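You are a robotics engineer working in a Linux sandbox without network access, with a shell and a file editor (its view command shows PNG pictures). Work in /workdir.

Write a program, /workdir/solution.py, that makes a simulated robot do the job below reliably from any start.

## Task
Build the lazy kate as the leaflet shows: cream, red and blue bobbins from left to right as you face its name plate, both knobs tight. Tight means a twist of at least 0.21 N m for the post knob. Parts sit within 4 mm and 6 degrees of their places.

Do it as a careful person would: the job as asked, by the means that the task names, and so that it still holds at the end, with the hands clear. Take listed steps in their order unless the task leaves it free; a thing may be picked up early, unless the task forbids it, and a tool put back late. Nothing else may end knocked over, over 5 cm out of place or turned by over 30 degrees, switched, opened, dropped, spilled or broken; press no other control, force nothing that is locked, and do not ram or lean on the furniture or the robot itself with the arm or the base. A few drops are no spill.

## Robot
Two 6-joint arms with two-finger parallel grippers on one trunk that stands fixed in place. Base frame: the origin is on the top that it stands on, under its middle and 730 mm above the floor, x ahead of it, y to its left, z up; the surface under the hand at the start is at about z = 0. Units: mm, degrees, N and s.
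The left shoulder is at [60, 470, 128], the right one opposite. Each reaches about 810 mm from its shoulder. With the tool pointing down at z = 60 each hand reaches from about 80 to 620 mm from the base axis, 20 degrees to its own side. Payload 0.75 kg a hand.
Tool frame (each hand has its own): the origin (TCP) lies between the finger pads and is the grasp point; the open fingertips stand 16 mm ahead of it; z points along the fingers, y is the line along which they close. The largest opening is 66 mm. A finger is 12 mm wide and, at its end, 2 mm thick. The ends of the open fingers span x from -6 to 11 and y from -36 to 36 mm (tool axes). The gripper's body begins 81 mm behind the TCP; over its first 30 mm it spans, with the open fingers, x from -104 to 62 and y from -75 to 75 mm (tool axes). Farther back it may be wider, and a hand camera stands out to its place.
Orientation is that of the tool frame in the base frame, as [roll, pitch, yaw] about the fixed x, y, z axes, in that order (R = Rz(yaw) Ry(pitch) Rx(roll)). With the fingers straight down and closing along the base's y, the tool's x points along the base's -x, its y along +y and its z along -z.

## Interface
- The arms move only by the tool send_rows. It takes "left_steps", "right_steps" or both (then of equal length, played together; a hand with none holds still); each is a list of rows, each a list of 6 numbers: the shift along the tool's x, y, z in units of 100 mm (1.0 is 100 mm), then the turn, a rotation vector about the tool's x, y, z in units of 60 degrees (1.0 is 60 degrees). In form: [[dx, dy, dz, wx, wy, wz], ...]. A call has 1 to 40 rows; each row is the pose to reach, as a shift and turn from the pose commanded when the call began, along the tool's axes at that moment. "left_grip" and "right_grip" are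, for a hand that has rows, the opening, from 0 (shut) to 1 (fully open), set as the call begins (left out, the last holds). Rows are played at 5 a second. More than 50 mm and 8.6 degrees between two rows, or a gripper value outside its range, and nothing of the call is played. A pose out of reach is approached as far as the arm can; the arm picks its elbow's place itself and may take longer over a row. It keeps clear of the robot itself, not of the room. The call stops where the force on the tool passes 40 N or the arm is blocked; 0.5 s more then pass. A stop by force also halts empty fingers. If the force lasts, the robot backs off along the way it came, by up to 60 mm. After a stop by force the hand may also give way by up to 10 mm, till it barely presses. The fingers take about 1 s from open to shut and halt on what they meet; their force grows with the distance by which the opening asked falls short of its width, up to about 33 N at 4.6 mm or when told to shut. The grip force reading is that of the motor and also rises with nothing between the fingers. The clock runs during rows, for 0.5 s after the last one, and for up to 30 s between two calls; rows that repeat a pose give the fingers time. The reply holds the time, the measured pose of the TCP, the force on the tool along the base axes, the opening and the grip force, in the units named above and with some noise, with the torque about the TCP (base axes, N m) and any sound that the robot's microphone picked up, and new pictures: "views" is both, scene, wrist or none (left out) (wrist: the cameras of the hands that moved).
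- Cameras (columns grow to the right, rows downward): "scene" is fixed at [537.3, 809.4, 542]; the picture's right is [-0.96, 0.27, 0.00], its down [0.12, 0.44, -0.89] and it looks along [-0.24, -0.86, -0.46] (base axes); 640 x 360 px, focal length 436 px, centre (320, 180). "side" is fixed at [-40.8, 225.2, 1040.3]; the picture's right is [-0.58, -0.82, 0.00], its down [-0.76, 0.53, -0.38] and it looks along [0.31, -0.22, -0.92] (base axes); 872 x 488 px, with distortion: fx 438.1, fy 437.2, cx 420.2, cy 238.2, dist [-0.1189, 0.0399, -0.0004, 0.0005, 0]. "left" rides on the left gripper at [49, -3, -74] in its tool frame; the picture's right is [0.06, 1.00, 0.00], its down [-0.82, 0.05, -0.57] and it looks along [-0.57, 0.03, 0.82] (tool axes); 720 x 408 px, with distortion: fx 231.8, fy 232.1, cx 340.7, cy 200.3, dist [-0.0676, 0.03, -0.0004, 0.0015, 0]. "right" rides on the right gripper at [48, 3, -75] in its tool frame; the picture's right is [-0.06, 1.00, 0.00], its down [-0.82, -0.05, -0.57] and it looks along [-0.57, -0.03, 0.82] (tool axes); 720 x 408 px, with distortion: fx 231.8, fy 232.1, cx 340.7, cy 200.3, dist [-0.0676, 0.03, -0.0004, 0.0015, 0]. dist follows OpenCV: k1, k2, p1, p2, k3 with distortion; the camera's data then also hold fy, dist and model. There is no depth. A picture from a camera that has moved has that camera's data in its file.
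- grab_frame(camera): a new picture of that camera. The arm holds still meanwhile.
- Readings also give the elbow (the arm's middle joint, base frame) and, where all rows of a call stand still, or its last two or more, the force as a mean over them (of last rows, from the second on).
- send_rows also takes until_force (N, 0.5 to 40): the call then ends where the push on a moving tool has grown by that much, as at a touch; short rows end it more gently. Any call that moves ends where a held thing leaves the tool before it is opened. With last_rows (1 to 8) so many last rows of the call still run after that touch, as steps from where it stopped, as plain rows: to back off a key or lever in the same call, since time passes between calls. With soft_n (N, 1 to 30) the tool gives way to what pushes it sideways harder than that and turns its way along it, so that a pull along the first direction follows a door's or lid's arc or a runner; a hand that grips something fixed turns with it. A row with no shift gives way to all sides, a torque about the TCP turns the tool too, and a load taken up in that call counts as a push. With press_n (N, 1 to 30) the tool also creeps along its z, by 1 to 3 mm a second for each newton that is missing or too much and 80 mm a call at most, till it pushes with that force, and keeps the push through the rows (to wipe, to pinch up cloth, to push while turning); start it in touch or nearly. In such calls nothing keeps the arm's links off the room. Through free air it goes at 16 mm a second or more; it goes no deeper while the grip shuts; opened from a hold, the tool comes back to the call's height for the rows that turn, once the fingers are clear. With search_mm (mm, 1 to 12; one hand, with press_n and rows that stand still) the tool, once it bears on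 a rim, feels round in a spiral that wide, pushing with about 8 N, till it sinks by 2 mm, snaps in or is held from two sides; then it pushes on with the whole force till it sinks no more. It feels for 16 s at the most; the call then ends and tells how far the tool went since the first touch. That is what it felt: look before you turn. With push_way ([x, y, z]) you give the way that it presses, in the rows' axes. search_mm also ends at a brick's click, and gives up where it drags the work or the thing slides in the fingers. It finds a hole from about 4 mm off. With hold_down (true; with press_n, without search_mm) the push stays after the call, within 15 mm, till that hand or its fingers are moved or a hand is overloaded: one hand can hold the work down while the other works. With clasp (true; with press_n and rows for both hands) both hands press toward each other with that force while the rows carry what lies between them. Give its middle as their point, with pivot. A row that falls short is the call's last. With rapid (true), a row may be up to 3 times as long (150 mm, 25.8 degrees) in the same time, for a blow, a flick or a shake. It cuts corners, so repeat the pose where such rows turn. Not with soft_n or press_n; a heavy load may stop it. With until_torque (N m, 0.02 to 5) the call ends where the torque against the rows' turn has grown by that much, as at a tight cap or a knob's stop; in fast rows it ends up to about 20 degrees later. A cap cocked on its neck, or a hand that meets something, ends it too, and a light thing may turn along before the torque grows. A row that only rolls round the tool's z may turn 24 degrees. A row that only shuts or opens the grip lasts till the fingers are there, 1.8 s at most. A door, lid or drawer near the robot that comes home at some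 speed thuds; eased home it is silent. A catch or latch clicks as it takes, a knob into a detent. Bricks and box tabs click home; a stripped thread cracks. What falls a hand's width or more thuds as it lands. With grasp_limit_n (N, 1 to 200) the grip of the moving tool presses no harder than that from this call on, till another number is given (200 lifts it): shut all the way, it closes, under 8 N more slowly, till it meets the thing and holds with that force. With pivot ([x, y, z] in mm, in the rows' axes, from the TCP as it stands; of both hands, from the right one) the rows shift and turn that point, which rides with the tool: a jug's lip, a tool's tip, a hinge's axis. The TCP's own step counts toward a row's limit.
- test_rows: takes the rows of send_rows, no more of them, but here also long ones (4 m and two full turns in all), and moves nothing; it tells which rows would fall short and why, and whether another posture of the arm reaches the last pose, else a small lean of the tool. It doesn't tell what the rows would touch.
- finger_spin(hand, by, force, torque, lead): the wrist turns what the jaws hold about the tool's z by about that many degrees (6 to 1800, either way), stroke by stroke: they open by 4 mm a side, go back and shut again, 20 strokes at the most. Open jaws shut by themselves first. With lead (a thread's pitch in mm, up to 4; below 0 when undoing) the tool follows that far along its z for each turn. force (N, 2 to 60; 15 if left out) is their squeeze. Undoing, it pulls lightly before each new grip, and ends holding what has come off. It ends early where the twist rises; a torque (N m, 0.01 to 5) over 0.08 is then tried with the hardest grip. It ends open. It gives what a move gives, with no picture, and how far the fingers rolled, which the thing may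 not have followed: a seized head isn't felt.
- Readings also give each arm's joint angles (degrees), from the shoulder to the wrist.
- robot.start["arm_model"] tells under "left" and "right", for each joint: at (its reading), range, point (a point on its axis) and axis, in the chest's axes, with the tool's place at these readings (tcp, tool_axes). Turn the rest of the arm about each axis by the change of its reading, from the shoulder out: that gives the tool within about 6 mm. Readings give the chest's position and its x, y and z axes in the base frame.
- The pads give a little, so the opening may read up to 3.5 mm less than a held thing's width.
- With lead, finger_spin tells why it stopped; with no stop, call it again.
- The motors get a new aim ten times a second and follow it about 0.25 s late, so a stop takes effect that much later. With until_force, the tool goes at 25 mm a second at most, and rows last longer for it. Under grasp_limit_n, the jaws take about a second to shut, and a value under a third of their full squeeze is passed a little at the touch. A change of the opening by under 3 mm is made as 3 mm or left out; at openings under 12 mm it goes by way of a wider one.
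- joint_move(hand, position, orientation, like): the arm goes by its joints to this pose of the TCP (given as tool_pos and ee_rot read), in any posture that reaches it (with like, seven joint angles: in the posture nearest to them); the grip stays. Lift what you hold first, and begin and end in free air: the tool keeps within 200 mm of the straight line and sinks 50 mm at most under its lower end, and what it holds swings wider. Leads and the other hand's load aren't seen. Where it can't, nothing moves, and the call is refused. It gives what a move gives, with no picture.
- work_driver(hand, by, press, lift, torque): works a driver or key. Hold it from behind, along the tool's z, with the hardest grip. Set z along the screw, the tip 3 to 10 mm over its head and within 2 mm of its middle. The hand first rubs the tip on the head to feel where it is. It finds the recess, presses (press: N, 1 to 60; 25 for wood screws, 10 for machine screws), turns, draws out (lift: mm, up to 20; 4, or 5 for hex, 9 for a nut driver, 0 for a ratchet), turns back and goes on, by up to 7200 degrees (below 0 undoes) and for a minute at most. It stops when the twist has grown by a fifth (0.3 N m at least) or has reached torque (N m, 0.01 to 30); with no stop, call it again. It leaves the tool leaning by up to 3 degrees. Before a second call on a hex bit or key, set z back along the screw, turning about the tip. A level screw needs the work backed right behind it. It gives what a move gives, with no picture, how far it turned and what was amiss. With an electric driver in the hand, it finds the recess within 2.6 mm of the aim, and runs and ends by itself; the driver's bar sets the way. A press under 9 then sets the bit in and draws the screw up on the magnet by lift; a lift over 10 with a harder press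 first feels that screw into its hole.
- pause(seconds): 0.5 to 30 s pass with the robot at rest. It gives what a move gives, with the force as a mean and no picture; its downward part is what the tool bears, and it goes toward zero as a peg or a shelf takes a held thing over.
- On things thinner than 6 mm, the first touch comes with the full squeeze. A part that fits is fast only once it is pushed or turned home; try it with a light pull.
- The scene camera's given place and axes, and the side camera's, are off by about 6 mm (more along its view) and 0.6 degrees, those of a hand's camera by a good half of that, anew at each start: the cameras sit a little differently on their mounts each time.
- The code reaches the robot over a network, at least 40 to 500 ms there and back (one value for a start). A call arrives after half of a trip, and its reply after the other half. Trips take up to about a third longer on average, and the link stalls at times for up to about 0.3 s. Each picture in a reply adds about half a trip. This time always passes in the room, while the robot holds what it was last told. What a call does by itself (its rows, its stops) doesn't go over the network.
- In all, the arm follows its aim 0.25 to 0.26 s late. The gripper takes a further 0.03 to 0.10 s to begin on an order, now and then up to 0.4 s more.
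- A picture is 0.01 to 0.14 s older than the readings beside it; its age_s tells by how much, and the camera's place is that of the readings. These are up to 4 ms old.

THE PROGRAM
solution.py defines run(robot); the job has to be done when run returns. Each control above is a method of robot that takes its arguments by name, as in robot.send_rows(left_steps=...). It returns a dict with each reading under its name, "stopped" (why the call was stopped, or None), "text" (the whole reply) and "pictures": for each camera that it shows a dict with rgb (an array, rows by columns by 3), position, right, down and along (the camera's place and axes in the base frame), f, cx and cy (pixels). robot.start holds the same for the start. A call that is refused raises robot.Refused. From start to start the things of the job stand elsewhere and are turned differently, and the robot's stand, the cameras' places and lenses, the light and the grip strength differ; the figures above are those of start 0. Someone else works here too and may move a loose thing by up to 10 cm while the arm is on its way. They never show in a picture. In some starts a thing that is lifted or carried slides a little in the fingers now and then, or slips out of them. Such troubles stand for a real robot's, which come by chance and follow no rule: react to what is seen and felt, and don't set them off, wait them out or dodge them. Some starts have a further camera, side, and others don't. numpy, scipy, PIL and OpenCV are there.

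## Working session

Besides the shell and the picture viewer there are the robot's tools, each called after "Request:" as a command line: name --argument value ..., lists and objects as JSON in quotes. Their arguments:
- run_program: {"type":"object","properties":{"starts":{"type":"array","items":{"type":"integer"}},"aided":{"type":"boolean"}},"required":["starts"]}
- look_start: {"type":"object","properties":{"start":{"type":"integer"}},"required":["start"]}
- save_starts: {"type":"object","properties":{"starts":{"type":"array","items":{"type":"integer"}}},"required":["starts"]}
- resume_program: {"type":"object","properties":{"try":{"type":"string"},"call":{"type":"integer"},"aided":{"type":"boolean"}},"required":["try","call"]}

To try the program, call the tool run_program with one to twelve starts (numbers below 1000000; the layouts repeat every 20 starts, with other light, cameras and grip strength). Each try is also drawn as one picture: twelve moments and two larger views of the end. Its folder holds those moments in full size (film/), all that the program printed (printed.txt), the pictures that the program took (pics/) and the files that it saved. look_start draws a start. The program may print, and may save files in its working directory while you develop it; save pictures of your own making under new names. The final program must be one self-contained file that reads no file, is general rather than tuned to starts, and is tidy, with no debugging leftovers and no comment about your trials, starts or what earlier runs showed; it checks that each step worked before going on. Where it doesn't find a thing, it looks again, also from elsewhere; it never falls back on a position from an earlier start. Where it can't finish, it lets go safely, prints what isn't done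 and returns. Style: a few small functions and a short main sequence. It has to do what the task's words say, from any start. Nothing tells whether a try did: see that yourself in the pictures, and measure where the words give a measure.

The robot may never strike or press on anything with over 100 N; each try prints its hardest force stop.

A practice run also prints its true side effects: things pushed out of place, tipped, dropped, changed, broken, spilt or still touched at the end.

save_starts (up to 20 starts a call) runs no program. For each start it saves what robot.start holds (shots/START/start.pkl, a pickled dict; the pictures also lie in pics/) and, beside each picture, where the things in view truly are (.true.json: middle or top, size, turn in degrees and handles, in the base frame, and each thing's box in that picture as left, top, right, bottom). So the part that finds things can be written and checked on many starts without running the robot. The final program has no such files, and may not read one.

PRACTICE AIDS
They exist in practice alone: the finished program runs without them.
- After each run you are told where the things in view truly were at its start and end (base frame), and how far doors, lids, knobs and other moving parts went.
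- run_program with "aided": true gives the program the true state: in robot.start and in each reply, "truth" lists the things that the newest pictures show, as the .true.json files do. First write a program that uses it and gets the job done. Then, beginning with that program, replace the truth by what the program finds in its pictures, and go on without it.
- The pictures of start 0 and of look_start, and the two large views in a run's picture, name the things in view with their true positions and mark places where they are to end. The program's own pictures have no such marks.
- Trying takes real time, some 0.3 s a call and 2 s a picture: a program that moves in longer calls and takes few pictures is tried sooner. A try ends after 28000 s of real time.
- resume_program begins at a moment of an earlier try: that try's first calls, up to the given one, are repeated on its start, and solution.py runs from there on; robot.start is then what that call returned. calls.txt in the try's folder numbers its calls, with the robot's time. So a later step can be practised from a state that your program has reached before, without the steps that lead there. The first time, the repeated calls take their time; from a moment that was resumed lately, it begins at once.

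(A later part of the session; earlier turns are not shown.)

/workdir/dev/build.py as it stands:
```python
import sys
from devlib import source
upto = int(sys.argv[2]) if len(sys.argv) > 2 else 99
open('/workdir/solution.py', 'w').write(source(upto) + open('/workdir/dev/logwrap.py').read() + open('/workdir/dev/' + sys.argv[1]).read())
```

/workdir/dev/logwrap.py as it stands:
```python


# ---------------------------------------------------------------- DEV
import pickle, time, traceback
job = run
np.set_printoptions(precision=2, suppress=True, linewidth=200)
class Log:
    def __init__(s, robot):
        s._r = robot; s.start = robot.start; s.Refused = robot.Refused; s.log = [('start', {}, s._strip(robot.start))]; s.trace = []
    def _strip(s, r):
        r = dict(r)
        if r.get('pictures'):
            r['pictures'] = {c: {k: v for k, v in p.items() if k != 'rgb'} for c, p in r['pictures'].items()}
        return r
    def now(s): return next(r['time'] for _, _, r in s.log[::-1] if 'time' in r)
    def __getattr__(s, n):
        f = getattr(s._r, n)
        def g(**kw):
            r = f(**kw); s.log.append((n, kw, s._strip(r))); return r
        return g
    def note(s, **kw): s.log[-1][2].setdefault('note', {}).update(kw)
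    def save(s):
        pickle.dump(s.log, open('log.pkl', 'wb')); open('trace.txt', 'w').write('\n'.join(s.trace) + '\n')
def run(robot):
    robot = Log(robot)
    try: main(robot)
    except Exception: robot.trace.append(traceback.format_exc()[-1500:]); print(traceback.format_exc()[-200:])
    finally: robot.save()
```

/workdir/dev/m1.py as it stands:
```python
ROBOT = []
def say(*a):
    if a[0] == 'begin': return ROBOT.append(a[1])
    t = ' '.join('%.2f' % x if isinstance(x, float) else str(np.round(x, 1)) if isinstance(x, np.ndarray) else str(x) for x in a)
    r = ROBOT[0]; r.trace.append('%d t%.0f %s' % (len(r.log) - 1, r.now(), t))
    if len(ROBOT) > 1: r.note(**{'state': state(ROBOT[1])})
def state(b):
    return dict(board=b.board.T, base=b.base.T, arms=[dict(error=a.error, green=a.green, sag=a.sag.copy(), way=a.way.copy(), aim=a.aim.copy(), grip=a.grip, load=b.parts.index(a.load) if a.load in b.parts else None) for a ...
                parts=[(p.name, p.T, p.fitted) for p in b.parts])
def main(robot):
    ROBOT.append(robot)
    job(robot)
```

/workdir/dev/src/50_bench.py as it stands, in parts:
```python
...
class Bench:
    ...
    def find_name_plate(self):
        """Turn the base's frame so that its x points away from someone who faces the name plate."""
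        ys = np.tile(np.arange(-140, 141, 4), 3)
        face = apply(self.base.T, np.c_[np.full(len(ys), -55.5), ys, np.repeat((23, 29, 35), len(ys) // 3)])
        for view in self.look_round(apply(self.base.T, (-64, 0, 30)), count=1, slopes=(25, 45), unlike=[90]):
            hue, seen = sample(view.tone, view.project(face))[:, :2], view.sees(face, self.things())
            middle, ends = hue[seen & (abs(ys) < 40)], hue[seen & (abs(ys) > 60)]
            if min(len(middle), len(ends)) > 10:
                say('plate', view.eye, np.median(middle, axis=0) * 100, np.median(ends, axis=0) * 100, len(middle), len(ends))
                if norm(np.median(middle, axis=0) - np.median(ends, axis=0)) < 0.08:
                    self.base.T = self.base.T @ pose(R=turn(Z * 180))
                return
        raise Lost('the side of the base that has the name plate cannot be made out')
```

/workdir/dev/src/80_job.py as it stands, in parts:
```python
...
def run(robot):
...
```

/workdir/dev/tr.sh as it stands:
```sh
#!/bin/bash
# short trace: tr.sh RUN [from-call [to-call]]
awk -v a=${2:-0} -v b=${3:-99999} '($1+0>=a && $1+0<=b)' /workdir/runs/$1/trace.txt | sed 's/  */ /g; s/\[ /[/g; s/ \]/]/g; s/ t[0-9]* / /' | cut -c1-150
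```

Request:
resume_program --try "012_start48" --call 492

```text
start 48: the program ran to its end; ended at 918 s after 0 calls; force stops 0; side effects: kate knob0 is still touched; picture: runs/014_start48/film.png
truly, at the start (base frame, mm): steel rod middle [395.0, -205.0, 86.0], turned -90.0 degrees; brake whorl middle [175.0, -183.0, 14.0], turned -59.0 degrees; cream yarn bobbin middle [320.0, 275.0, 55.0], turned -18.0 degrees; steel rod middle [395.0, -265.0, 86.0], turned -90.0 degrees; brake whorl middle [312.0, -177.0, 14.0], turned -58.0 degrees; red yarn bobbin middle [404.0, 240.0, 55.0], turned -107.0 degrees; steel rod middle [395.0, -325.0, 86.0], turned -90.0 degrees; brake whorl middle [399.0, -388.0, 14.0], turned 125.0 degrees; blue yarn bobbin middle [425.0, 362.0, 55.0], turned -132.0 degrees; post middle [225.0, 250.0, 91.0], turned -90.0 degrees; post middle [225.0, -210.0, 91.0], turned -90.0 degrees; top rail middle [409.0, 23.0, 20.0], turned 93.0 degrees; post knob middle [202.0, 355.0, 18.0], turned -54.0 degrees; post knob middle [321.0, -406.0, 18.0], turned 59.0 degrees; lazy kate base middle [305.0, 20.0, 26.0], turned -90.0 degrees; lazy kate kit board middle [335.0, 20.0, 19.0], turned -90.0 degrees
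truly, at the end (base frame, mm): steel rod middle [305.0, -52.0, 93.0], turned -73.0 degrees; cream yarn bobbin middle [305.0, 91.0, 98.0], turned -31.0 degrees; steel rod middle [305.0, 20.0, 93.0], turned -59.0 degrees; red yarn bobbin middle [305.0, 20.0, 98.0], turned -140.0 degrees; steel rod middle [305.0, 92.0, 93.0], turned -45.0 degrees; blue yarn bobbin middle [305.0, -52.0, 98.0], turned -149.0 degrees; post middle [305.0, 152.0, 100.0], turned -92.0 degrees; post middle [305.0, -112.0, 100.0], turned -90.0 degrees; top rail middle [305.0, 20.0, 159.0], turned 90.0 degrees; post knob middle [304.0, 152.0, 176.0], turned 145.0 degrees; post knob middle [321.0, -406.0, 18.0], turned 59.0 degrees; lazy kate base middle [305.0, 20.0, 26.0], turned -90.0 degrees; lazy kate kit board middle [335.0, 20.0, 19.0], turned -90.0 degrees; lazy kate leaflet middle [621.0, 20.0, 213.0], turned -90.0 degrees
py", line 1672, in say
    if a[0] == 'begin': return ROBOT.append(a[1])
       ^^^^^^^^^^^^^^^
ValueError: The truth value of an array with more than one element is ambiguous. Use a.any() or a.all()
```

```bash
cd /workdir/dev; sed -i "s/if a\[0\] == 'begin'/if isinstance(a[0], str) and a[0] == 'begin'/" m1.py; python3 resume.py 012_start48 492 k.py
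```

```text
resume at 492
```

Request:
resume_program --try "012_start48" --call 492

```text
start 48: the program ran to its end; ended at 1237 s after 170 calls; force stops 0; side effects: none; picture: runs/015_start48/film.png
truly, at the start (base frame, mm): steel rod middle [395.0, -205.0, 86.0], turned -90.0 degrees; brake whorl middle [175.0, -183.0, 14.0], turned -59.0 degrees; cream yarn bobbin middle [320.0, 275.0, 55.0], turned -18.0 degrees; steel rod middle [395.0, -265.0, 86.0], turned -90.0 degrees; brake whorl middle [312.0, -177.0, 14.0], turned -58.0 degrees; red yarn bobbin middle [404.0, 240.0, 55.0], turned -107.0 degrees; steel rod middle [395.0, -325.0, 86.0], turned -90.0 degrees; brake whorl middle [399.0, -388.0, 14.0], turned 125.0 degrees; blue yarn bobbin middle [425.0, 362.0, 55.0], turned -132.0 degrees; post middle [225.0, 250.0, 91.0], turned -90.0 degrees; post middle [225.0, -210.0, 91.0], turned -90.0 degrees; top rail middle [409.0, 23.0, 20.0], turned 93.0 degrees; post knob middle [202.0, 355.0, 18.0], turned -54.0 degrees; post knob middle [321.0, -406.0, 18.0], turned 59.0 degrees; lazy kate base middle [305.0, 20.0, 26.0], turned -90.0 degrees; lazy kate kit board middle [335.0, 20.0, 19.0], turned -90.0 degrees
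truly, at the end (base frame, mm): steel rod middle [305.0, -52.0, 93.0], turned -75.0 degrees; cream yarn bobbin middle [305.0, 91.0, 98.0], turned -31.0 degrees; steel rod middle [305.0, 20.0, 93.0], turned -59.0 degrees; red yarn bobbin middle [305.0, 20.0, 98.0], turned -140.0 degrees; steel rod middle [305.0, 92.0, 93.0], turned -45.0 degrees; blue yarn bobbin middle [304.0, -52.0, 98.0], turned -149.0 degrees; post middle [304.0, 152.0, 100.0], turned -92.0 degrees; post middle [304.0, -112.0, 100.0], turned -92.0 degrees; top rail middle [304.0, 20.0, 159.0], turned 90.0 degrees; post knob middle [303.0, 152.0, 175.0], turned -80.0 degrees; post knob middle [303.0, -112.0, 175.0], turned 81.0 degrees
0 t918 restored
0 t918 [306.5 150.7 181.2] [305.4 152.  176. ]
4 t931 stroke 62.20 -14.02 27.00 [ 0.4  1.5 10.7]
25 t960 tighten [11.  17.  24.  20.  16.  13.  10.  -2.  -3.  10.  26.1 26.  29.1 31.1 33. ] 4.00 25.10 [-1.2 -0.6  0.8] [ 2.6 -1.5 11.7]
29 t964 seated 0.73 [ 0.1  0.  -0.9  0.2  0.2  0. ] [array([0. , 0.3])]
29 t964 True
35 t978 seated 0.70 [ 0.4  0.4 -0.2  0.   0.3  0. ] [array([-0. ,  0.9])]
37 t981 confirm knob 0.72 66 [-0.4  0.1 -0.2  2.2  0.7 -0. ]
44 t993 stroke -147.71 -14.99 25.10 [-1.1 -0.7 12.3]
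66 t1024 tighten [ 16.   23.   23.1  26.   21.1  22.1  21.   21.   17.1  17.   11.1   5.  -12.1   7.   29.1  31.1  36. ] 4.00 25.10 [-2.1 -1.6 -0.8] [ 3.4 -0.9 11.6]
74 t1042 seated 0.69 [ 0.4  0.8 -0.2  0.4  0.4  0. ] [array([0.2, 1.4])]
79 t1054 plate [155.3  66.4 135.5] [-26.7 -35.1] [ 45.2 -50.1] 57 54
80 t1054 PLAN knob pick_up right 0.02 [ 322.2 -406.5   17. ] [ 305.9 -112.4  175.5]
82 t1057 confirm knob 0.71 64 [ 0.3 -0.6 -0.2 -0.2  0.6  0.3]
87 t1065 grip [-0.2 -1.5 -2.7  0.1  0.3 -0.2] 27.00
92 t1077 watch [217.6  55.8 297.3] -116.81
93 t1077 measure 0.65 1 [ 0.2  0.9  1.2 -1.9  1.2  0.1] base [ 0.1  0.9 -0.1] 0.94
97 t1080 measure 0.69 1 [-0.4 -0.4 -0.5  0.8 -0.1  0. ] base [ 0.1  0.8 -0. ] 0.88
102 t1083 measure 0.63 1 [-0.5 -0.2  0.6 -1.2  0.7  0. ] base [-0.  0. -0.] 0.89
103 t1086 on stud [ 0.1 -0.4  7.1]
105 t1093 started [ 1.5 -0.7  6.7]
111 t1109 stroke 149.33 1.00 25.10 [ 0.8  0.3 12.2]
116 t1124 stroke 149.51 6.99 26.60 [ 0.4 -1.2 12.1]
121 t1139 stroke 149.48 2.98 26.20 [ 0.8 -0.8  9.4]
127 t1155 stroke 149.45 0.98 25.10 [-0.7 -0.9 10.3]
133 t1171 stroke 149.51 1.99 27.00 [ 2.1  0.  10.2]
139 t1186 stroke 149.26 2.95 25.10 [-1.5 -0.6 10.9]
145 t1201 stroke 76.78 -15.01 26.60 [ 2.8 -0.5 12.6]
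164 t1227 tighten [12.  14.1 13.  19.1 20.1 21.1 24.9 27.1 26.9 32.1 29.1 34.  33.1] 2.95 25.10 [ 0.6 -0.7 -0.2] [ 3.  -0.9  9.9]
168 t1232 seated 0.76 [-1.7 -1.2 -1.3 -0.1  0.   0. ] [array([ 0.4, -1.2])]
```

```bash
cd /workdir/dev; sed -i 's/np.median(ends, axis=0)) < 0.08/np.median(ends, axis=0)) < 0.2/' src/50_bench.py; python3 build.py m1.py
```

```text
(no output)
```

Request:
run_program --starts '[86,87,89,77,64,93,81,43,51,55,58,59]'

```text
start 86: the program ran to its end; ended at 170 s after 66 calls; force stops 0; side effects: none; picture: runs/016_start86/film.png
truly, at the start (base frame, mm): steel rod middle [395.0, -155.0, 86.0], turned -90.0 degrees; brake whorl middle [319.0, -359.0, 14.0], turned 139.0 degrees; cream yarn bobbin middle [328.0, 384.0, 55.0], turned -174.0 degrees; steel rod middle [395.0, -215.0, 86.0], turned -90.0 degrees; brake whorl middle [166.0, 10.0, 12.0], turned 83.0 degrees; red yarn bobbin middle [445.0, 319.0, 55.0], turned 80.0 degrees; steel rod middle [395.0, -275.0, 86.0], turned -90.0 degrees; brake whorl middle [454.0, -275.0, 14.0], turned -42.0 degrees; blue yarn bobbin middle [364.0, 486.0, 55.0], turned 0.0 degrees; post middle [225.0, 300.0, 91.0], turned -90.0 degrees; post middle [225.0, -160.0, 91.0], turned -90.0 degrees; top rail middle [506.0, -72.0, 14.0], turned -90.0 degrees; post knob middle [196.0, 358.0, 18.0], turned -143.0 degrees; post knob middle [346.0, -228.0, 18.0], turned -88.0 degrees; lazy kate base middle [305.0, 70.0, 26.0], turned -90.0 degrees; lazy kate kit board middle [335.0, 70.0, 19.0], turned -90.0 degrees
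truly, at the end (base frame, mm): steel rod middle [395.0, -155.0, 86.0], turned -90.0 degrees; brake whorl middle [319.0, -359.0, 14.0], turned 139.0 degrees; cream yarn bobbin middle [328.0, 384.0, 55.0], turned -174.0 degrees; steel rod middle [395.0, -215.0, 86.0], turned -90.0 degrees; brake whorl middle [166.0, 10.0, 12.0], turned 83.0 degrees; red yarn bobbin middle [445.0, 319.0, 55.0], turned 80.0 degrees; steel rod middle [395.0, -275.0, 86.0], turned -90.0 degrees; brake whorl middle [454.0, -275.0, 14.0], turned -42.0 degrees; blue yarn bobbin middle [364.0, 486.0, 55.0], turned 0.0 degrees; post middle [225.0, 300.0, 91.0], turned -90.0 degrees; post middle [225.0, -160.0, 91.0], turned -90.0 degrees; top rail middle [509.0, -73.0, 12.0], turned -90.0 degrees; post knob middle [196.0, 358.0, 18.0], turned -143.0 degrees; post knob middle [346.0, -228.0, 18.0], turned -88.0 degrees; lazy kate base middle [305.0, 70.0, 26.0], turned -90.0 degrees
Stopped: the rail could not be fitted. Not fitted: rod, rod, rod, whorl, whorl, whorl, cream bobbin, red bobbin, blue bobbin, post, post, rail, knob, knob.

start 87: the program ran to its end; ended at 1337 s after 707 calls; force stops 0; side effects: none; picture: runs/016_start87/film.png
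truly, at the start (base frame, mm): steel rod middle [395.0, -205.0, 86.0], turned -90.0 degrees; brake whorl middle [158.0, -189.0, 10.0], turned -76.0 degrees; cream yarn bobbin middle [305.0, 347.0, 55.0], turned -74.0 degrees; steel rod middle [395.0, -265.0, 86.0], turned -90.0 degrees; brake whorl middle [475.0, -383.0, 14.0], turned 29.0 degrees; red yarn bobbin middle [390.0, 253.0, 55.0], turned 10.0 degrees; steel rod middle [395.0, -325.0, 86.0], turned -90.0 degrees; brake whorl middle [442.0, -266.0, 14.0], turned -21.0 degrees; blue yarn bobbin middle [395.0, 383.0, 55.0], turned -49.0 degrees; post middle [225.0, 250.0, 91.0], turned -90.0 degrees; post middle [225.0, -210.0, 91.0], turned -90.0 degrees; top rail middle [489.0, 54.0, 16.0], turned -95.0 degrees; post knob middle [180.0, 309.0, 18.0], turned 28.0 degrees; post knob middle [300.0, -246.0, 18.0], turned -21.0 degrees; lazy kate base middle [305.0, 20.0, 26.0], turned -90.0 degrees; lazy kate kit board middle [335.0, 20.0, 19.0], turned -90.0 degrees
truly, at the end (base frame, mm): steel rod middle [305.0, -52.0, 93.0], turned -73.0 degrees; brake whorl middle [305.0, 20.0, 47.0], turned -155.0 degrees; cream yarn bobbin middle [305.0, 92.0, 98.0], turned -104.0 degrees; steel rod middle [305.0, 20.0, 93.0], turned -72.0 degrees; brake whorl middle [305.0, 93.0, 47.0], turned -42.0 degrees; red yarn bobbin middle [305.0, 21.0, 98.0], turned -29.0 degrees; steel rod middle [305.0, 92.0, 93.0], turned -59.0 degrees; brake whorl middle [305.0, -51.0, 47.0], turned 24.0 degrees; blue yarn bobbin middle [305.0, -51.0, 98.0], turned -72.0 degrees; post middle [305.0, 152.0, 100.0], turned -92.0 degrees; post middle [304.0, -111.0, 100.0], turned -92.0 degrees; top rail middle [304.0, 20.0, 159.0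], turned -90.0 degrees; post knob middle [304.0, 152.0, 175.0], turned -7.0 degrees; post knob middle [304.0, -111.0, 175.0], turned -22.0 degrees
The lazy kate is built, and both knobs are tight.

start 89: the program ran to its end; ended at 1270 s after 635 calls; force stops 0; side effects: none; picture: runs/016_start89/film.png
truly, at the start (base frame, mm): steel rod middle [395.0, -205.0, 86.0], turned -90.0 degrees; brake whorl middle [450.0, -375.0, 14.0], turned 66.0 degrees; cream yarn bobbin middle [318.0, 265.0, 55.0], turned 68.0 degrees; steel rod middle [395.0, -265.0, 86.0], turned -90.0 degrees; brake whorl middle [370.0, -423.0, 13.0], turned 15.0 degrees; red yarn bobbin middle [450.0, 223.0, 55.0], turned 131.0 degrees; steel rod middle [395.0, -325.0, 86.0], turned -90.0 degrees; brake whorl middle [450.0, -313.0, 14.0], turned -95.0 degrees; blue yarn bobbin middle [383.0, 422.0, 55.0], turned 76.0 degrees; post middle [225.0, 250.0, 91.0], turned -90.0 degrees; post middle [225.0, -210.0, 91.0], turned -90.0 degrees; top rail middle [464.0, -9.0, 19.0], turned -99.0 degrees; post knob middle [261.0, 355.0, 18.0], turned -27.0 degrees; post knob middle [221.0, -62.0, 18.0], turned -3.0 degrees; lazy kate base middle [305.0, 20.0, 26.0], turned -90.0 degrees; lazy kate kit board middle [335.0, 20.0, 19.0], turned -90.0 degrees
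truly, at the end (base frame, mm): steel rod middle [305.0, -52.0, 93.0], turned -75.0 degrees; brake whorl middle [305.0, 20.0, 47.0], turned 112.0 degrees; cream yarn bobbin middle [305.0, 92.0, 98.0], turned 74.0 degrees; steel rod middle [305.0, 20.0, 93.0], turned -72.0 degrees; brake whorl middle [305.0, 92.0, 47.0], turned 121.0 degrees; red yarn bobbin middle [305.0, 20.0, 98.0], turned 94.0 degrees; steel rod middle [305.0, 92.0, 93.0], turned -45.0 degrees; brake whorl middle [305.0, -52.0, 47.0], turned -55.0 degrees; blue yarn bobbin middle [305.0, -52.0, 98.0], turned 12.0 degrees; post middle [305.0, 152.0, 100.0], turned -91.0 degrees; post middle [305.0, -112.0, 100.0], turned -92.0 degrees; top rail middle [305.0, 20.0, 159.0], turned -90.0 degrees; post knob middle [304.0, 152.0, 175.0], turned -68.0 degrees; post knob middle [304.0, -112.0, 175.0], turned -161.0 degrees
The lazy kate is built, and both knobs are tight.

start 77: the program ran to its end; ended at 1913 s after 868 calls; force stops 0; side effects: none; picture: runs/016_start77/film.png
truly, at the start (base frame, mm): steel rod middle [395.0, -205.0, 86.0], turned -90.0 degrees; brake whorl middle [450.0, -260.0, 14.0], turned -131.0 degrees; cream yarn bobbin middle [230.0, 316.0, 55.0], turned 116.0 degrees; steel rod middle [395.0, -265.0, 86.0], turned -90.0 degrees; brake whorl middle [454.0, -345.0, 14.0], turned -9.0 degrees; red yarn bobbin middle [403.0, 235.0, 55.0], turned -15.0 degrees; steel rod middle [395.0, -325.0, 86.0], turned -90.0 degrees; brake whorl middle [209.0, -119.0, 14.0], turned -3.0 degrees; blue yarn bobbin middle [421.0, 349.0, 55.0], turned 164.0 degrees; post middle [225.0, 250.0, 91.0], turned -90.0 degrees; post middle [225.0, -210.0, 91.0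], turned -90.0 degrees; top rail middle [486.0, 115.0, 16.0], turned 89.0 degrees; post knob middle [152.0, 299.0, 9.0], turned 145.0 degrees; post knob middle [343.0, -284.0, 18.0], turned -115.0 degrees; lazy kate base middle [305.0, 20.0, 26.0], turned -90.0 degrees; lazy kate kit board middle [335.0, 20.0, 19.0], turned -90.0 degrees
truly, at the end (base frame, mm): steel rod middle [305.0, -52.0, 93.0], turned -76.0 degrees; brake whorl middle [305.0, 20.0, 47.0], turned -78.0 degrees; cream yarn bobbin middle [305.0, 92.0, 98.0], turned 170.0 degrees; steel rod middle [305.0, 20.0, 93.0], turned -73.0 degrees; brake whorl middle [305.0, -53.0, 47.0], turned -26.0 degrees; red yarn bobbin middle [306.0, 19.0, 98.0], turned -52.0 degrees; steel rod middle [305.0, 92.0, 93.0], turned -36.0 degrees; brake whorl middle [305.0, 91.0, 47.0], turned -54.0 degrees; blue yarn bobbin middle [305.0, -53.0, 98.0], turned 82.0 degrees; post middle [305.0, 152.0, 100.0], turned -93.0 degrees; post middle [305.0, -112.0, 100.0], turned -92.0 degrees; top rail middle [305.0, 20.0, 159.0], turned 90.0 degrees; post knob middle [305.0, 152.0, 175.0], turned -78.0 degrees; post knob middle [304.0, -113.0, 175.0], turned -89.0 degrees
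The lazy kate is built, and both knobs are tight.

start 64: the program ran to its end; ended at 1434 s after 616 calls; force stops 0; side effects: none; picture: runs/016_start64/film.png
truly, at the start (base frame, mm): steel rod middle [395.0, -205.0, 86.0], turned -90.0 degrees; brake whorl middle [181.0, 34.0, 14.0], turned -153.0 degrees; cream yarn bobbin middle [290.0, 315.0, 55.0], turned -90.0 degrees; steel rod middle [395.0, -265.0, 86.0], turned -90.0 degrees; brake whorl middle [195.0, -272.0, 14.0], turned -101.0 degrees; red yarn bobbin middle [331.0, 226.0, 55.0], turned -80.0 degrees; steel rod middle [395.0, -325.0, 86.0], turned -90.0 degrees; brake whorl middle [213.0, -112.0, 14.0], turned -103.0 degrees; blue yarn bobbin middle [416.0, 363.0, 55.0], turned 81.0 degrees; post middle [225.0, 250.0, 91.0], turned -90.0 degrees; post middle [225.0, -210.0, 91.0], turned -90.0 degrees; top rail middle [491.0, 249.0, 16.0], turned -89.0 degrees; post knob middle [201.0, 293.0, 18.0], turned 33.0 degrees; post knob middle [157.0, -330.0, 13.0], turned 78.0 degrees; lazy kate base middle [305.0, 20.0, 26.0], turned -90.0 degrees; lazy kate kit board middle [335.0, 20.0, 19.0], turned -90.0 degrees
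truly, at the end (base frame, mm): brake whorl middle [305.0, 20.0, 47.0], turned 156.0 degrees; cream yarn bobbin middle [306.0, 91.0, 98.0], turned -114.0 degrees; steel rod middle [305.0, 20.0, 93.0], turned -55.0 degrees; brake whorl middle [304.0, -52.0, 47.0], turned -135.0 degrees; red yarn bobbin middle [305.0, 21.0, 98.0], turned -121.0 degrees; steel rod middle [305.0, 92.0, 93.0], turned -46.0 degrees; brake whorl middle [305.0, 92.0, 47.0], turned -133.0 degrees; blue yarn bobbin middle [304.0, -52.0, 98.0], turned 33.0 degrees; post middle [305.0, 152.0, 100.0], turned -92.0 degrees; post middle [305.0, -112.0, 100.0], turned -90.0 degrees; top rail middle [304.0, 20.0, 159.0], turned -90.0 degrees; post knob middle [305.0, 152.0, 175.0], turned 11.0 degrees; post knob middle [158.0, -333.0, 13.0], turned 80.0 degrees
Stopped: the knob could not be fitted. Not fitted: knob.

start 93: the program ran to its end; ended at 1355 s after 700 calls; force stops 0; side effects: none; picture: runs/016_start93/film.png
truly, at the start (base frame, mm): steel rod middle [395.0, -205.0, 86.0], turned -90.0 degrees; brake whorl middle [490.0, -67.0, 14.0], turned 111.0 degrees; cream yarn bobbin middle [327.0, 305.0, 55.0], turned -157.0 degrees; steel rod middle [395.0, -265.0, 86.0], turned -90.0 degrees; brake whorl middle [182.0, -19.0, 14.0], turned 167.0 degrees; red yarn bobbin middle [414.0, 214.0, 55.0], turned 179.0 degrees; steel rod middle [395.0, -325.0, 86.0], turned -90.0 degrees; brake whorl middle [493.0, -330.0, 14.0], turned 24.0 degrees; blue yarn bobbin middle [457.0, 334.0, 55.0], turned -73.0 degrees; post middle [225.0, 250.0, 91.0], turned -90.0 degrees; post middle [225.0, -210.0, 91.0], turned -90.0 degrees; top rail middle [416.0, -13.0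, 20.0], turned 98.0 degrees; post knob middle [282.0, 418.0, 18.0], turned 160.0 degrees; post knob middle [134.0, -107.0, 9.0], turned 88.0 degrees; lazy kate base middle [305.0, 20.0, 26.0], turned -90.0 degrees; lazy kate kit board middle [335.0, 20.0, 19.0], turned -90.0 degrees
truly, at the end (base frame, mm): steel rod middle [305.0, -52.0, 93.0], turned -62.0 degrees; brake whorl middle [305.0, -52.0, 47.0], turned -163.0 degrees; cream yarn bobbin middle [305.0, 93.0, 98.0], turned -162.0 degrees; steel rod middle [305.0, 20.0, 93.0], turned -65.0 degrees; brake whorl middle [305.0, 92.0, 47.0], turned 125.0 degrees; red yarn bobbin middle [305.0, 20.0, 98.0], turned 148.0 degrees; steel rod middle [305.0, 92.0, 93.0], turned -60.0 degrees; blue yarn bobbin middle [305.0, -52.0, 98.0], turned -100.0 degrees; post middle [305.0, 152.0, 100.0], turned -92.0 degrees; post middle [305.0, -112.0, 100.0], turned -93.0 degrees; top rail middle [305.0, 20.0, 159.0], turned 90.0 degrees; post knob middle [305.0, 152.0, 175.0], turned 99.0 degrees; post knob middle [305.0, -112.0, 175.0], turned 116.0 degrees
The lazy kate is built, and both knobs are tight.

start 81: the program ran to its end; ended at 1318 s after 658 calls; force stops 0; side effects: none; picture: runs/016_start81/film.png
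truly, at the start (base frame, mm): steel rod middle [395.0, -205.0, 86.0], turned -90.0 degrees; brake whorl middle [254.0, -312.0, 14.0], turned -101.0 degrees; cream yarn bobbin middle [288.0, 343.0, 55.0], turned 101.0 degrees; steel rod middle [395.0, -265.0, 86.0], turned -90.0 degrees; brake whorl middle [400.0, -414.0, 14.0], turned 13.0 degrees; red yarn bobbin middle [471.0, 298.0, 55.0], turned 79.0 degrees; steel rod middle [395.0, -325.0, 86.0], turned -90.0 degrees; brake whorl middle [482.0, -298.0, 14.0], turned 84.0 degrees; blue yarn bobbin middle [329.0, 529.0, 27.0], turned -10.0 degrees; post middle [225.0, 250.0, 91.0], turned -90.0 degrees; post middle [225.0, -210.0, 91.0], turned -90.0 degrees; top rail middle [459.0, 96.0, 16.0], turned 84.0 degrees; post knob middle [196.0, 350.0, 18.0], turned 100.0 degrees; post knob middle [159.0, -198.0, 13.0], turned 95.0 degrees; lazy kate base middle [305.0, 20.0, 26.0], turned -90.0 degrees; lazy kate kit board middle [335.0, 20.0, 19.0], turned -90.0 degrees
truly, at the end (base frame, mm): steel rod middle [305.0, 92.0, 93.0], turned -49.0 degrees; brake whorl middle [304.0, -52.0, 47.0], turned -109.0 degrees; cream yarn bobbin middle [305.0, 92.0, 98.0], turned 82.0 degrees; steel rod middle [304.0, -52.0, 93.0], turned -74.0 degrees; brake whorl middle [305.0, 19.0, 47.0], turned -57.0 degrees; red yarn bobbin middle [305.0, 20.0, 98.0], turned 25.0 degrees; steel rod middle [305.0, 20.0, 93.0], turned -62.0 degrees; brake whorl middle [305.0, 92.0, 47.0], turned 8.0 degrees; blue yarn bobbin middle [304.0, -52.0, 98.0], turned 30.0 degrees; post middle [305.0, 152.0, 100.0], turned -91.0 degrees; post middle [305.0, -112.0, 100.0], turned -91.0 degrees; top rail middle [305.0, 21.0, 159.0], turned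 -90.0 degrees; post knob middle [305.0, 152.0, 175.0], turned 66.0 degrees; post knob middle [305.0, -112.0, 175.0], turned 90.0 degrees
The lazy kate is built, and both knobs are tight.

start 43: the program ran to its end; ended at 799 s after 429 calls; force stops 0; side effects: none; picture: runs/016_start43/film.png
truly, at the start (base frame, mm): steel rod middle [395.0, -205.0, 86.0], turned -90.0 degrees; brake whorl middle [468.0, -359.0, 14.0], turned -42.0 degrees; cream yarn bobbin middle [290.0, 315.0, 55.0], turned -90.0 degrees; steel rod middle [395.0, -265.0, 86.0], turned -90.0 degrees; brake whorl middle [196.0, -60.0, 14.0], turned 63.0 degrees; red yarn bobbin middle [457.0, 241.0, 55.0], turned -86.0 degrees; steel rod middle [395.0, -325.0, 86.0], turned -90.0 degrees; brake whorl middle [276.0, -426.0, 12.0], turned 16.0 degrees; blue yarn bobbin middle [464.0, 391.0, 55.0], turned -171.0 degrees; post middle [225.0, 250.0, 91.0], turned -90.0 degrees; post middle [225.0, -210.0, 91.0], turned -90.0 degrees; top rail middle [463.0, 29.0, 19.0], turned -112.0 degrees; post knob middle [245.0, 391.0, 18.0], turned -98.0 degrees; post knob middle [179.0, -235.0, 18.0], turned 39.0 degrees; lazy kate base middle [305.0, 20.0, 26.0], turned -90.0 degrees; lazy kate kit board middle [335.0, 20.0, 19.0], turned -90.0 degrees
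truly, at the end (base frame, mm): steel rod middle [305.0, -52.0, 93.0], turned -73.0 degrees; brake whorl middle [305.0, -52.0, 47.0], turned 41.0 degrees; cream yarn bobbin middle [306.0, 92.0, 98.0], turned -112.0 degrees; steel rod middle [305.0, 21.0, 93.0], turned -75.0 degrees; brake whorl middle [305.0, 92.0, 47.0], turned 22.0 degrees; red yarn bobbin middle [305.0, 21.0, 98.0], turned -123.0 degrees; steel rod middle [305.0, 92.0, 93.0], turned -35.0 degrees; brake whorl middle [305.0, 20.0, 47.0], turned 108.0 degrees; blue yarn bobbin middle [305.0, -52.0, 98.0], turned 151.0 degrees; post middle [305.0, 152.0, 100.0], turned -91.0 degrees; post middle [305.0, -112.0, 100.0], turned -90.0 degrees; top rail middle [462.0, 30.0, 19.0], turned -113.0 degrees; post knob middle [245.0, 391.0, 18.0], turned -98.0 degrees; post knob middle [179.0, -235.0, 18.0], turned 39.0 degrees
Stopped: the rail could not be fitted. Not fitted: rail, knob, knob.

start 51: the program ran to its end; ended at 1307 s after 599 calls; force stops 0; side effects: none; picture: runs/016_start51/film.png
truly, at the start (base frame, mm): steel rod middle [395.0, -155.0, 86.0], turned -90.0 degrees; brake whorl middle [430.0, -194.0, 14.0], turned 95.0 degrees; cream yarn bobbin middle [310.0, 327.0, 55.0], turned -15.0 degrees; steel rod middle [395.0, -215.0, 86.0], turned -90.0 degrees; brake whorl middle [326.0, -378.0, 11.0], turned 2.0 degrees; red yarn bobbin middle [397.0, 299.0, 55.0], turned 61.0 degrees; steel rod middle [395.0, -275.0, 86.0], turned -90.0 degrees; brake whorl middle [175.0, -178.0, 14.0], turned -25.0 degrees; blue yarn bobbin middle [373.0, 472.0, 55.0], turned -91.0 degrees; post middle [225.0, 300.0, 91.0], turned -90.0 degrees; post middle [225.0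, -160.0, 91.0], turned -90.0 degrees; top rail middle [438.0, 99.0, 22.0], turned -89.0 degrees; post knob middle [282.0, 490.0, 18.0], turned 114.0 degrees; post knob middle [263.0, -294.0, 18.0], turned 64.0 degrees; lazy kate base middle [305.0, 70.0, 26.0], turned -90.0 degrees; lazy kate kit board middle [335.0, 70.0, 19.0], turned -90.0 degrees
truly, at the end (base frame, mm): steel rod middle [305.0, -2.0, 93.0], turned -74.0 degrees; brake whorl middle [305.0, -2.0, 47.0], turned 73.0 degrees; cream yarn bobbin middle [306.0, 143.0, 98.0], turned 6.0 degrees; steel rod middle [305.0, 70.0, 93.0], turned -75.0 degrees; brake whorl middle [305.0, 70.0, 47.0], turned 73.0 degrees; red yarn bobbin middle [305.0, 71.0, 98.0], turned 21.0 degrees; steel rod middle [305.0, 142.0, 93.0], turned -61.0 degrees; brake whorl middle [305.0, 142.0, 47.0], turned -95.0 degrees; blue yarn bobbin middle [304.0, -2.0, 98.0], turned -157.0 degrees; post middle [305.0, 202.0, 100.0], turned -92.0 degrees; post middle [305.0, -61.0, 100.0], turned -92.0 degrees; top rail middle [305.0, 70.0, 159.0], turned -90.0 degrees; post knob middle [305.0, 202.0, 175.0], turned 34.0 degrees; post knob middle [305.0, -61.0, 175.0], turned 75.0 degrees; lazy kate base middle [305.0, 70.0, 26.0], turned -90.0 degrees
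The lazy kate is built, and both knobs are tight.

start 55: the program ran to its end; ended at 1288 s after 746 calls; force stops 0; side effects: none; picture: runs/016_start55/film.png
truly, at the start (base frame, mm): steel rod middle [395.0, -205.0, 86.0], turned -90.0 degrees; brake whorl middle [200.0, 54.0, 14.0], turned 138.0 degrees; cream yarn bobbin middle [332.0, 280.0, 55.0], turned 123.0 degrees; steel rod middle [395.0, -265.0, 86.0], turned -90.0 degrees; brake whorl middle [270.0, -333.0, 14.0], turned -143.0 degrees; red yarn bobbin middle [444.0, 255.0, 55.0], turned -166.0 degrees; steel rod middle [395.0, -325.0, 86.0], turned -90.0 degrees; brake whorl middle [324.0, -433.0, 10.0], turned -80.0 degrees; blue yarn bobbin middle [438.0, 398.0, 55.0], turned 89.0 degrees; post middle [225.0, 250.0, 91.0], turned -90.0 degrees; post middle [225.0, -210.0, 91.0], turned -90.0 degrees; top rail middle [428.0, -36.0, 22.0], turned -96.0 degrees; post knob middle [222.0, 376.0, 18.0], turned -138.0 degrees; post knob middle [373.0, -369.0, 18.0], turned 90.0 degrees; lazy kate base middle [305.0, 20.0, 26.0], turned -90.0 degrees; lazy kate kit board middle [335.0, 20.0, 19.0], turned -90.0 degrees
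truly, at the end (base frame, mm): steel rod middle [305.0, -52.0, 93.0], turned -75.0 degrees; brake whorl middle [305.0, 92.0, 47.0], turned 132.0 degrees; cream yarn bobbin middle [305.0, 92.0, 98.0], turned 119.0 degrees; steel rod middle [305.0, 20.0, 93.0], turned -57.0 degrees; brake whorl middle [305.0, -52.0, 47.0], turned -150.0 degrees; red yarn bobbin middle [305.0, 20.0, 98.0], turned 140.0 degrees; steel rod middle [305.0, 92.0, 93.0], turned -47.0 degrees; brake whorl middle [305.0, 20.0, 47.0], turned -22.0 degrees; blue yarn bobbin middle [305.0, -52.0, 98.0], turned 13.0 degrees; post middle [305.0, 152.0, 100.0], turned -92.0 degrees; post middle [305.0, -112.0, 100.0], turned -92.0 degrees; top rail middle [305.0, 20.0, 159.0], turned -90.0 degrees; post knob middle [305.0, 152.0, 175.0], turned -177.0 degrees; post knob middle [305.0, -112.0, 175.0], turned 16.0 degrees
The lazy kate is built, and both knobs are tight.

start 58: the program ran to its end; ended at 1489 s after 742 calls; force stops 0; side effects: none; picture: runs/016_start58/film.png
truly, at the start (base frame, mm): steel rod middle [395.0, -205.0, 86.0], turned -90.0 degrees; brake whorl middle [466.0, -216.0, 14.0], turned -141.0 degrees; cream yarn bobbin middle [257.0, 363.0, 55.0], turned -140.0 degrees; steel rod middle [395.0, -265.0, 86.0], turned -90.0 degrees; brake whorl middle [164.0, 19.0, 12.0], turned 5.0 degrees; red yarn bobbin middle [439.0, 293.0, 55.0], turned 81.0 degrees; steel rod middle [395.0, -325.0, 86.0], turned -90.0 degrees; brake whorl middle [362.0, -426.0, 12.0], turned -3.0 degrees; blue yarn bobbin middle [401.0, 400.0, 55.0], turned -32.0 degrees; post middle [225.0, 250.0, 91.0], turned -90.0 degrees; post middle [225.0, -210.0, 91.0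], turned -90.0 degrees; top rail middle [430.0, 20.0, 22.0], turned -90.0 degrees; post knob middle [155.0, 344.0, 9.0], turned -85.0 degrees; post knob middle [197.0, -85.0, 18.0], turned -32.0 degrees; lazy kate base middle [305.0, 20.0, 26.0], turned -90.0 degrees; lazy kate kit board middle [335.0, 20.0, 19.0], turned -90.0 degrees
truly, at the end (base frame, mm): steel rod middle [305.0, -52.0, 93.0], turned -74.0 degrees; brake whorl middle [305.0, -52.0, 47.0], turned -86.0 degrees; cream yarn bobbin middle [305.0, 93.0, 98.0], turned -161.0 degrees; steel rod middle [305.0, 20.0, 93.0], turned -73.0 degrees; brake whorl middle [305.0, 93.0, 47.0], turned 51.0 degrees; red yarn bobbin middle [305.0, 20.0, 98.0], turned 27.0 degrees; steel rod middle [305.0, 92.0, 93.0], turned -46.0 degrees; brake whorl middle [305.0, 21.0, 47.0], turned 70.0 degrees; blue yarn bobbin middle [304.0, -52.0, 98.0], turned -55.0 degrees; post middle [305.0, 152.0, 100.0], turned -92.0 degrees; post middle [305.0, -112.0, 100.0], turned -93.0 degrees; top rail middle [305.0, 20.0, 159.0], turned -90.0 degrees; post knob middle [305.0, -112.0, 175.0], turned 60.0 degrees; post knob middle [305.0, 152.0, 175.0], turned 42.0 degrees
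The lazy kate is built, and both knobs are tight.

start 59: the program ran to its end; ended at 1195 s after 650 calls; force stops 0; side effects: none; picture: runs/016_start59/film.png
truly, at the start (base frame, mm): steel rod middle [395.0, -205.0, 86.0], turned -90.0 degrees; brake whorl middle [467.0, -266.0, 14.0], turned -178.0 degrees; cream yarn bobbin middle [280.0, 343.0, 55.0], turned -74.0 degrees; steel rod middle [395.0, -265.0, 86.0], turned -90.0 degrees; brake whorl middle [198.0, -61.0, 14.0], turned -109.0 degrees; red yarn bobbin middle [362.0, 233.0, 55.0], turned -164.0 degrees; steel rod middle [395.0, -325.0, 86.0], turned -90.0 degrees; brake whorl middle [471.0, -188.0, 14.0], turned -175.0 degrees; blue yarn bobbin middle [448.0, 401.0, 55.0], turned 165.0 degrees; post middle [225.0, 250.0, 91.0], turned -90.0 degrees; post middle [225.0, -210.0, 91.0], turned -90.0 degrees; top rail middle [439.0, 95.0, 22.0], turned -85.0 degrees; post knob middle [193.0, 293.0, 18.0], turned 49.0 degrees; post knob middle [227.0, -356.0, 18.0], turned -35.0 degrees; lazy kate base middle [305.0, 20.0, 26.0], turned -90.0 degrees; lazy kate kit board middle [335.0, 20.0, 19.0], turned -90.0 degrees
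truly, at the end (base frame, mm): steel rod middle [305.0, -52.0, 93.0], turned -74.0 degrees; brake whorl middle [305.0, -52.0, 47.0], turned -88.0 degrees; cream yarn bobbin middle [305.0, 92.0, 98.0], turned -108.0 degrees; steel rod middle [305.0, 20.0, 93.0], turned -52.0 degrees; brake whorl middle [305.0, 92.0, 47.0], turned 146.0 degrees; red yarn bobbin middle [305.0, 21.0, 98.0], turned 147.0 degrees; steel rod middle [305.0, 92.0, 93.0], turned -58.0 degrees; blue yarn bobbin middle [305.0, -52.0, 98.0], turned 107.0 degrees; post middle [305.0, 152.0, 100.0], turned -92.0 degrees; post middle [305.0, -112.0, 100.0], turned -93.0 degrees; top rail middle [305.0, 20.0, 159.0], turned -90.0 degrees; post knob middle [305.0, 152.0, 175.0], turned 19.0 degrees; post knob middle [305.0, -112.0, 175.0], turned -47.0 degrees
The lazy kate is built, and both knobs are tight.
```

```bash
cd /workdir/dev; ./tr.sh 016_start86 | grep -v found | head -24; echo; ./tr.sh 016_start64 480 | cut -c1-130| tail -42; echo;  ./tr.sh 016_start43 395 | head -24
```

```text
41 closer red bobbin 0.77 [449.2 318.8 54.8] 1.00
46 closer blue bobbin 0.78 [368.3 486.2 55.1] 1.00
52 closer knob 0.62 [200.1 358.4 18.5] 1.00
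55 plate [151.2 119.4 133.8] [-33.4 -29.8] [46.6 -47.6] 57 72
55 PLAN rail restage right 5.97 [511. -73.6 13.7] [279.2 -290.6 16.]
57 confirm rail 0.62 165 [-0.7 0.4 0.1 -0.4 -0.2 -0.4]
62 grip [0. 0.3 -1.7 0.1 -0.1 0.1] 28.60
63 TROUBLE no free way for the right arm
63 TROUBLE no free way for the right arm
63 TROUBLE no free way for the right arm
63 TROUBLE no free way for the right arm
63 TROUBLE no free way for the right arm
63 TROUBLE no free way for the right arm
63 TROUBLE no free way for the right arm
63 TROUBLE no free way for the right arm
63 TROUBLE no free way for the right arm
63 TROUBLE no free way for the right arm
63 TROUBLE no free way for the right arm
63 TROUBLE no free way for the right arm
63 TROUBLE no free way for the right arm
63 TROUBLE no free way for the right arm
63 TROUBLE no free way for the right arm
63 TROUBLE no free way for the right arm
63 TROUBLE no free way for the right arm

501 measure 0.83 1 [0.9 -1.3 -0.4 1.5 0.5 -0.1] base [-0.3 0.6 -0.] 0.99
505 measure 0.83 1 [-0.6 0.8 -0.3 0.3 -0.1 -0.1] base [-0.2 -0.2 -0.] 0.99
506 on stud [-0.2 -0.1 6.3]
508 started [0.9 0.6 5.1]
514 stroke 149.44 2.97 27.00 [-0.3 -0.8 12.7]
520 stroke 149.53 4.01 25.00 [0.6 0.7 9.9]
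526 stroke 149.34 3.96 26.60 [0.1 -0.6 13.3]
532 stroke 149.52 6.03 26.60 [0.3 1.4 11.1]
538 stroke 149.92 4.00 25.20 [0.7 -0.2 11.4]
544 stroke 149.75 6.02 27.00 [-0.7 1.3 10.4]
550 stroke 86.29 -16.01 25.00 [1.9 0.6 11.9]
572 tighten [12. 17. 15. 11. 16. 9. 5. 1. -7. 11. 20. 24. 26. 27. 31. 35.] 4.00 25.40 [-0.9 -1.5 -0.6] [3.9 -1.4 10.5]
576 seated 0.65 [0.3 1. -1.4 0. 0.1 -0.1] [array([-0.4, 1.3])]
577 PLAN knob restage right 3.19 [159.2 -332. 13.4] [206.5 -282.9 18.]
580 confirm knob 0.75 52 [-0.5 0.1 -0.5 -0.6 -1. 1.2]
585 grip [5. -3.9 -19. -0.3 0.1 0.2] 0.00
585 TROUBLE the knob is not in the right hand
604 closer knob 0.46 [160.4 -335.3 13.3] 0.04
604 found knob 0.45 [160.4 -335.3 13.3] 0.04
605 PLAN knob restage right 3.93 [160.4 -335.3 13.3] [206.5 -282.9 18.]
608 confirm knob 0.53 52 [0.3 -0.2 0.1 -0.3 -3.4 1.]
613 grip [18. 3.9 -80.8 -5.2 -4.8 5.9] 0.00
613 TROUBLE the knob is not in the right hand
614 TROUBLE the right arm cannot move there in a straight line
616 TROUBLE the right arm was stopped: stopped in row 15 (right hand): the arm was blocked (upper arm on something outside); the c
616 TROUBLE no free way for the right arm
616 TROUBLE no free way for the right arm
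616 TROUBLE no free way for the right arm
616 TROUBLE no free way for the right arm
616 TROUBLE no free way for the right arm
616 TROUBLE no free way for the right arm
616 TROUBLE no free way for the right arm
616 TROUBLE no free way for the right arm
616 TROUBLE no free way for the right arm
616 TROUBLE no free way for the right arm
616 TROUBLE no free way for the right arm
616 TROUBLE no free way for the right arm
616 TROUBLE no free way for the right arm
616 TROUBLE no free way for the right arm
616 TROUBLE no free way for the right arm
616 TROUBLE no free way for the right arm
616 LOST the knob could not be fitted

396 grip [-1.4 -0.8 -1.8 -0.1 0.2 -0.2] 21.20
401 watch [163.1 28.6 166.8] -132.62
402 measure 0.62 1 [0.5 0.6 2.4 -0.8 0.6 -0.5] base [1.1 0.3 0.1] 0.96
407 measure 0.58 10 [-0.2 -0.4 -0.3 0.1 -0. -0.1] base [0.1 0.1 0.] 0.95
408 sink 112.50 [0.7 -0.6 2.7 0.3 -0.2 -0.1]
409 sink 103.50 [0.6 -0. 2.2 0.4 -0.2 -0.4]
410 sink 97.00 [0.4 0.1 3.4 0.4 -0.2 -0.5]
414 seated 0.70 [0.4 0.3 -1. 0.3 -0. -0.] []
418 PLAN rail pick_up right 1.87 [463.9 30.5 19.8] [306.1 20.4 159.5]
420 confirm rail 0.95 156 [0.1 -0.4 -0.5 -0.1 -0.4 -0.]
425 grip [0.8 0.3 -3.2 0. -0. -0.1] 25.60
426 TROUBLE no free way for the right arm
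426 TROUBLE no free way for the right arm
426 TROUBLE no free way for the right arm
426 TROUBLE no free way for the right arm
426 TROUBLE no free way for the right arm
426 TROUBLE no free way for the right arm
426 TROUBLE no free way for the right arm
426 TROUBLE no free way for the right arm
426 TROUBLE no free way for the right arm
426 TROUBLE no free way for the right arm
426 TROUBLE no free way for the right arm
426 TROUBLE no free way for the right arm
426 TROUBLE no free way for the right arm
```

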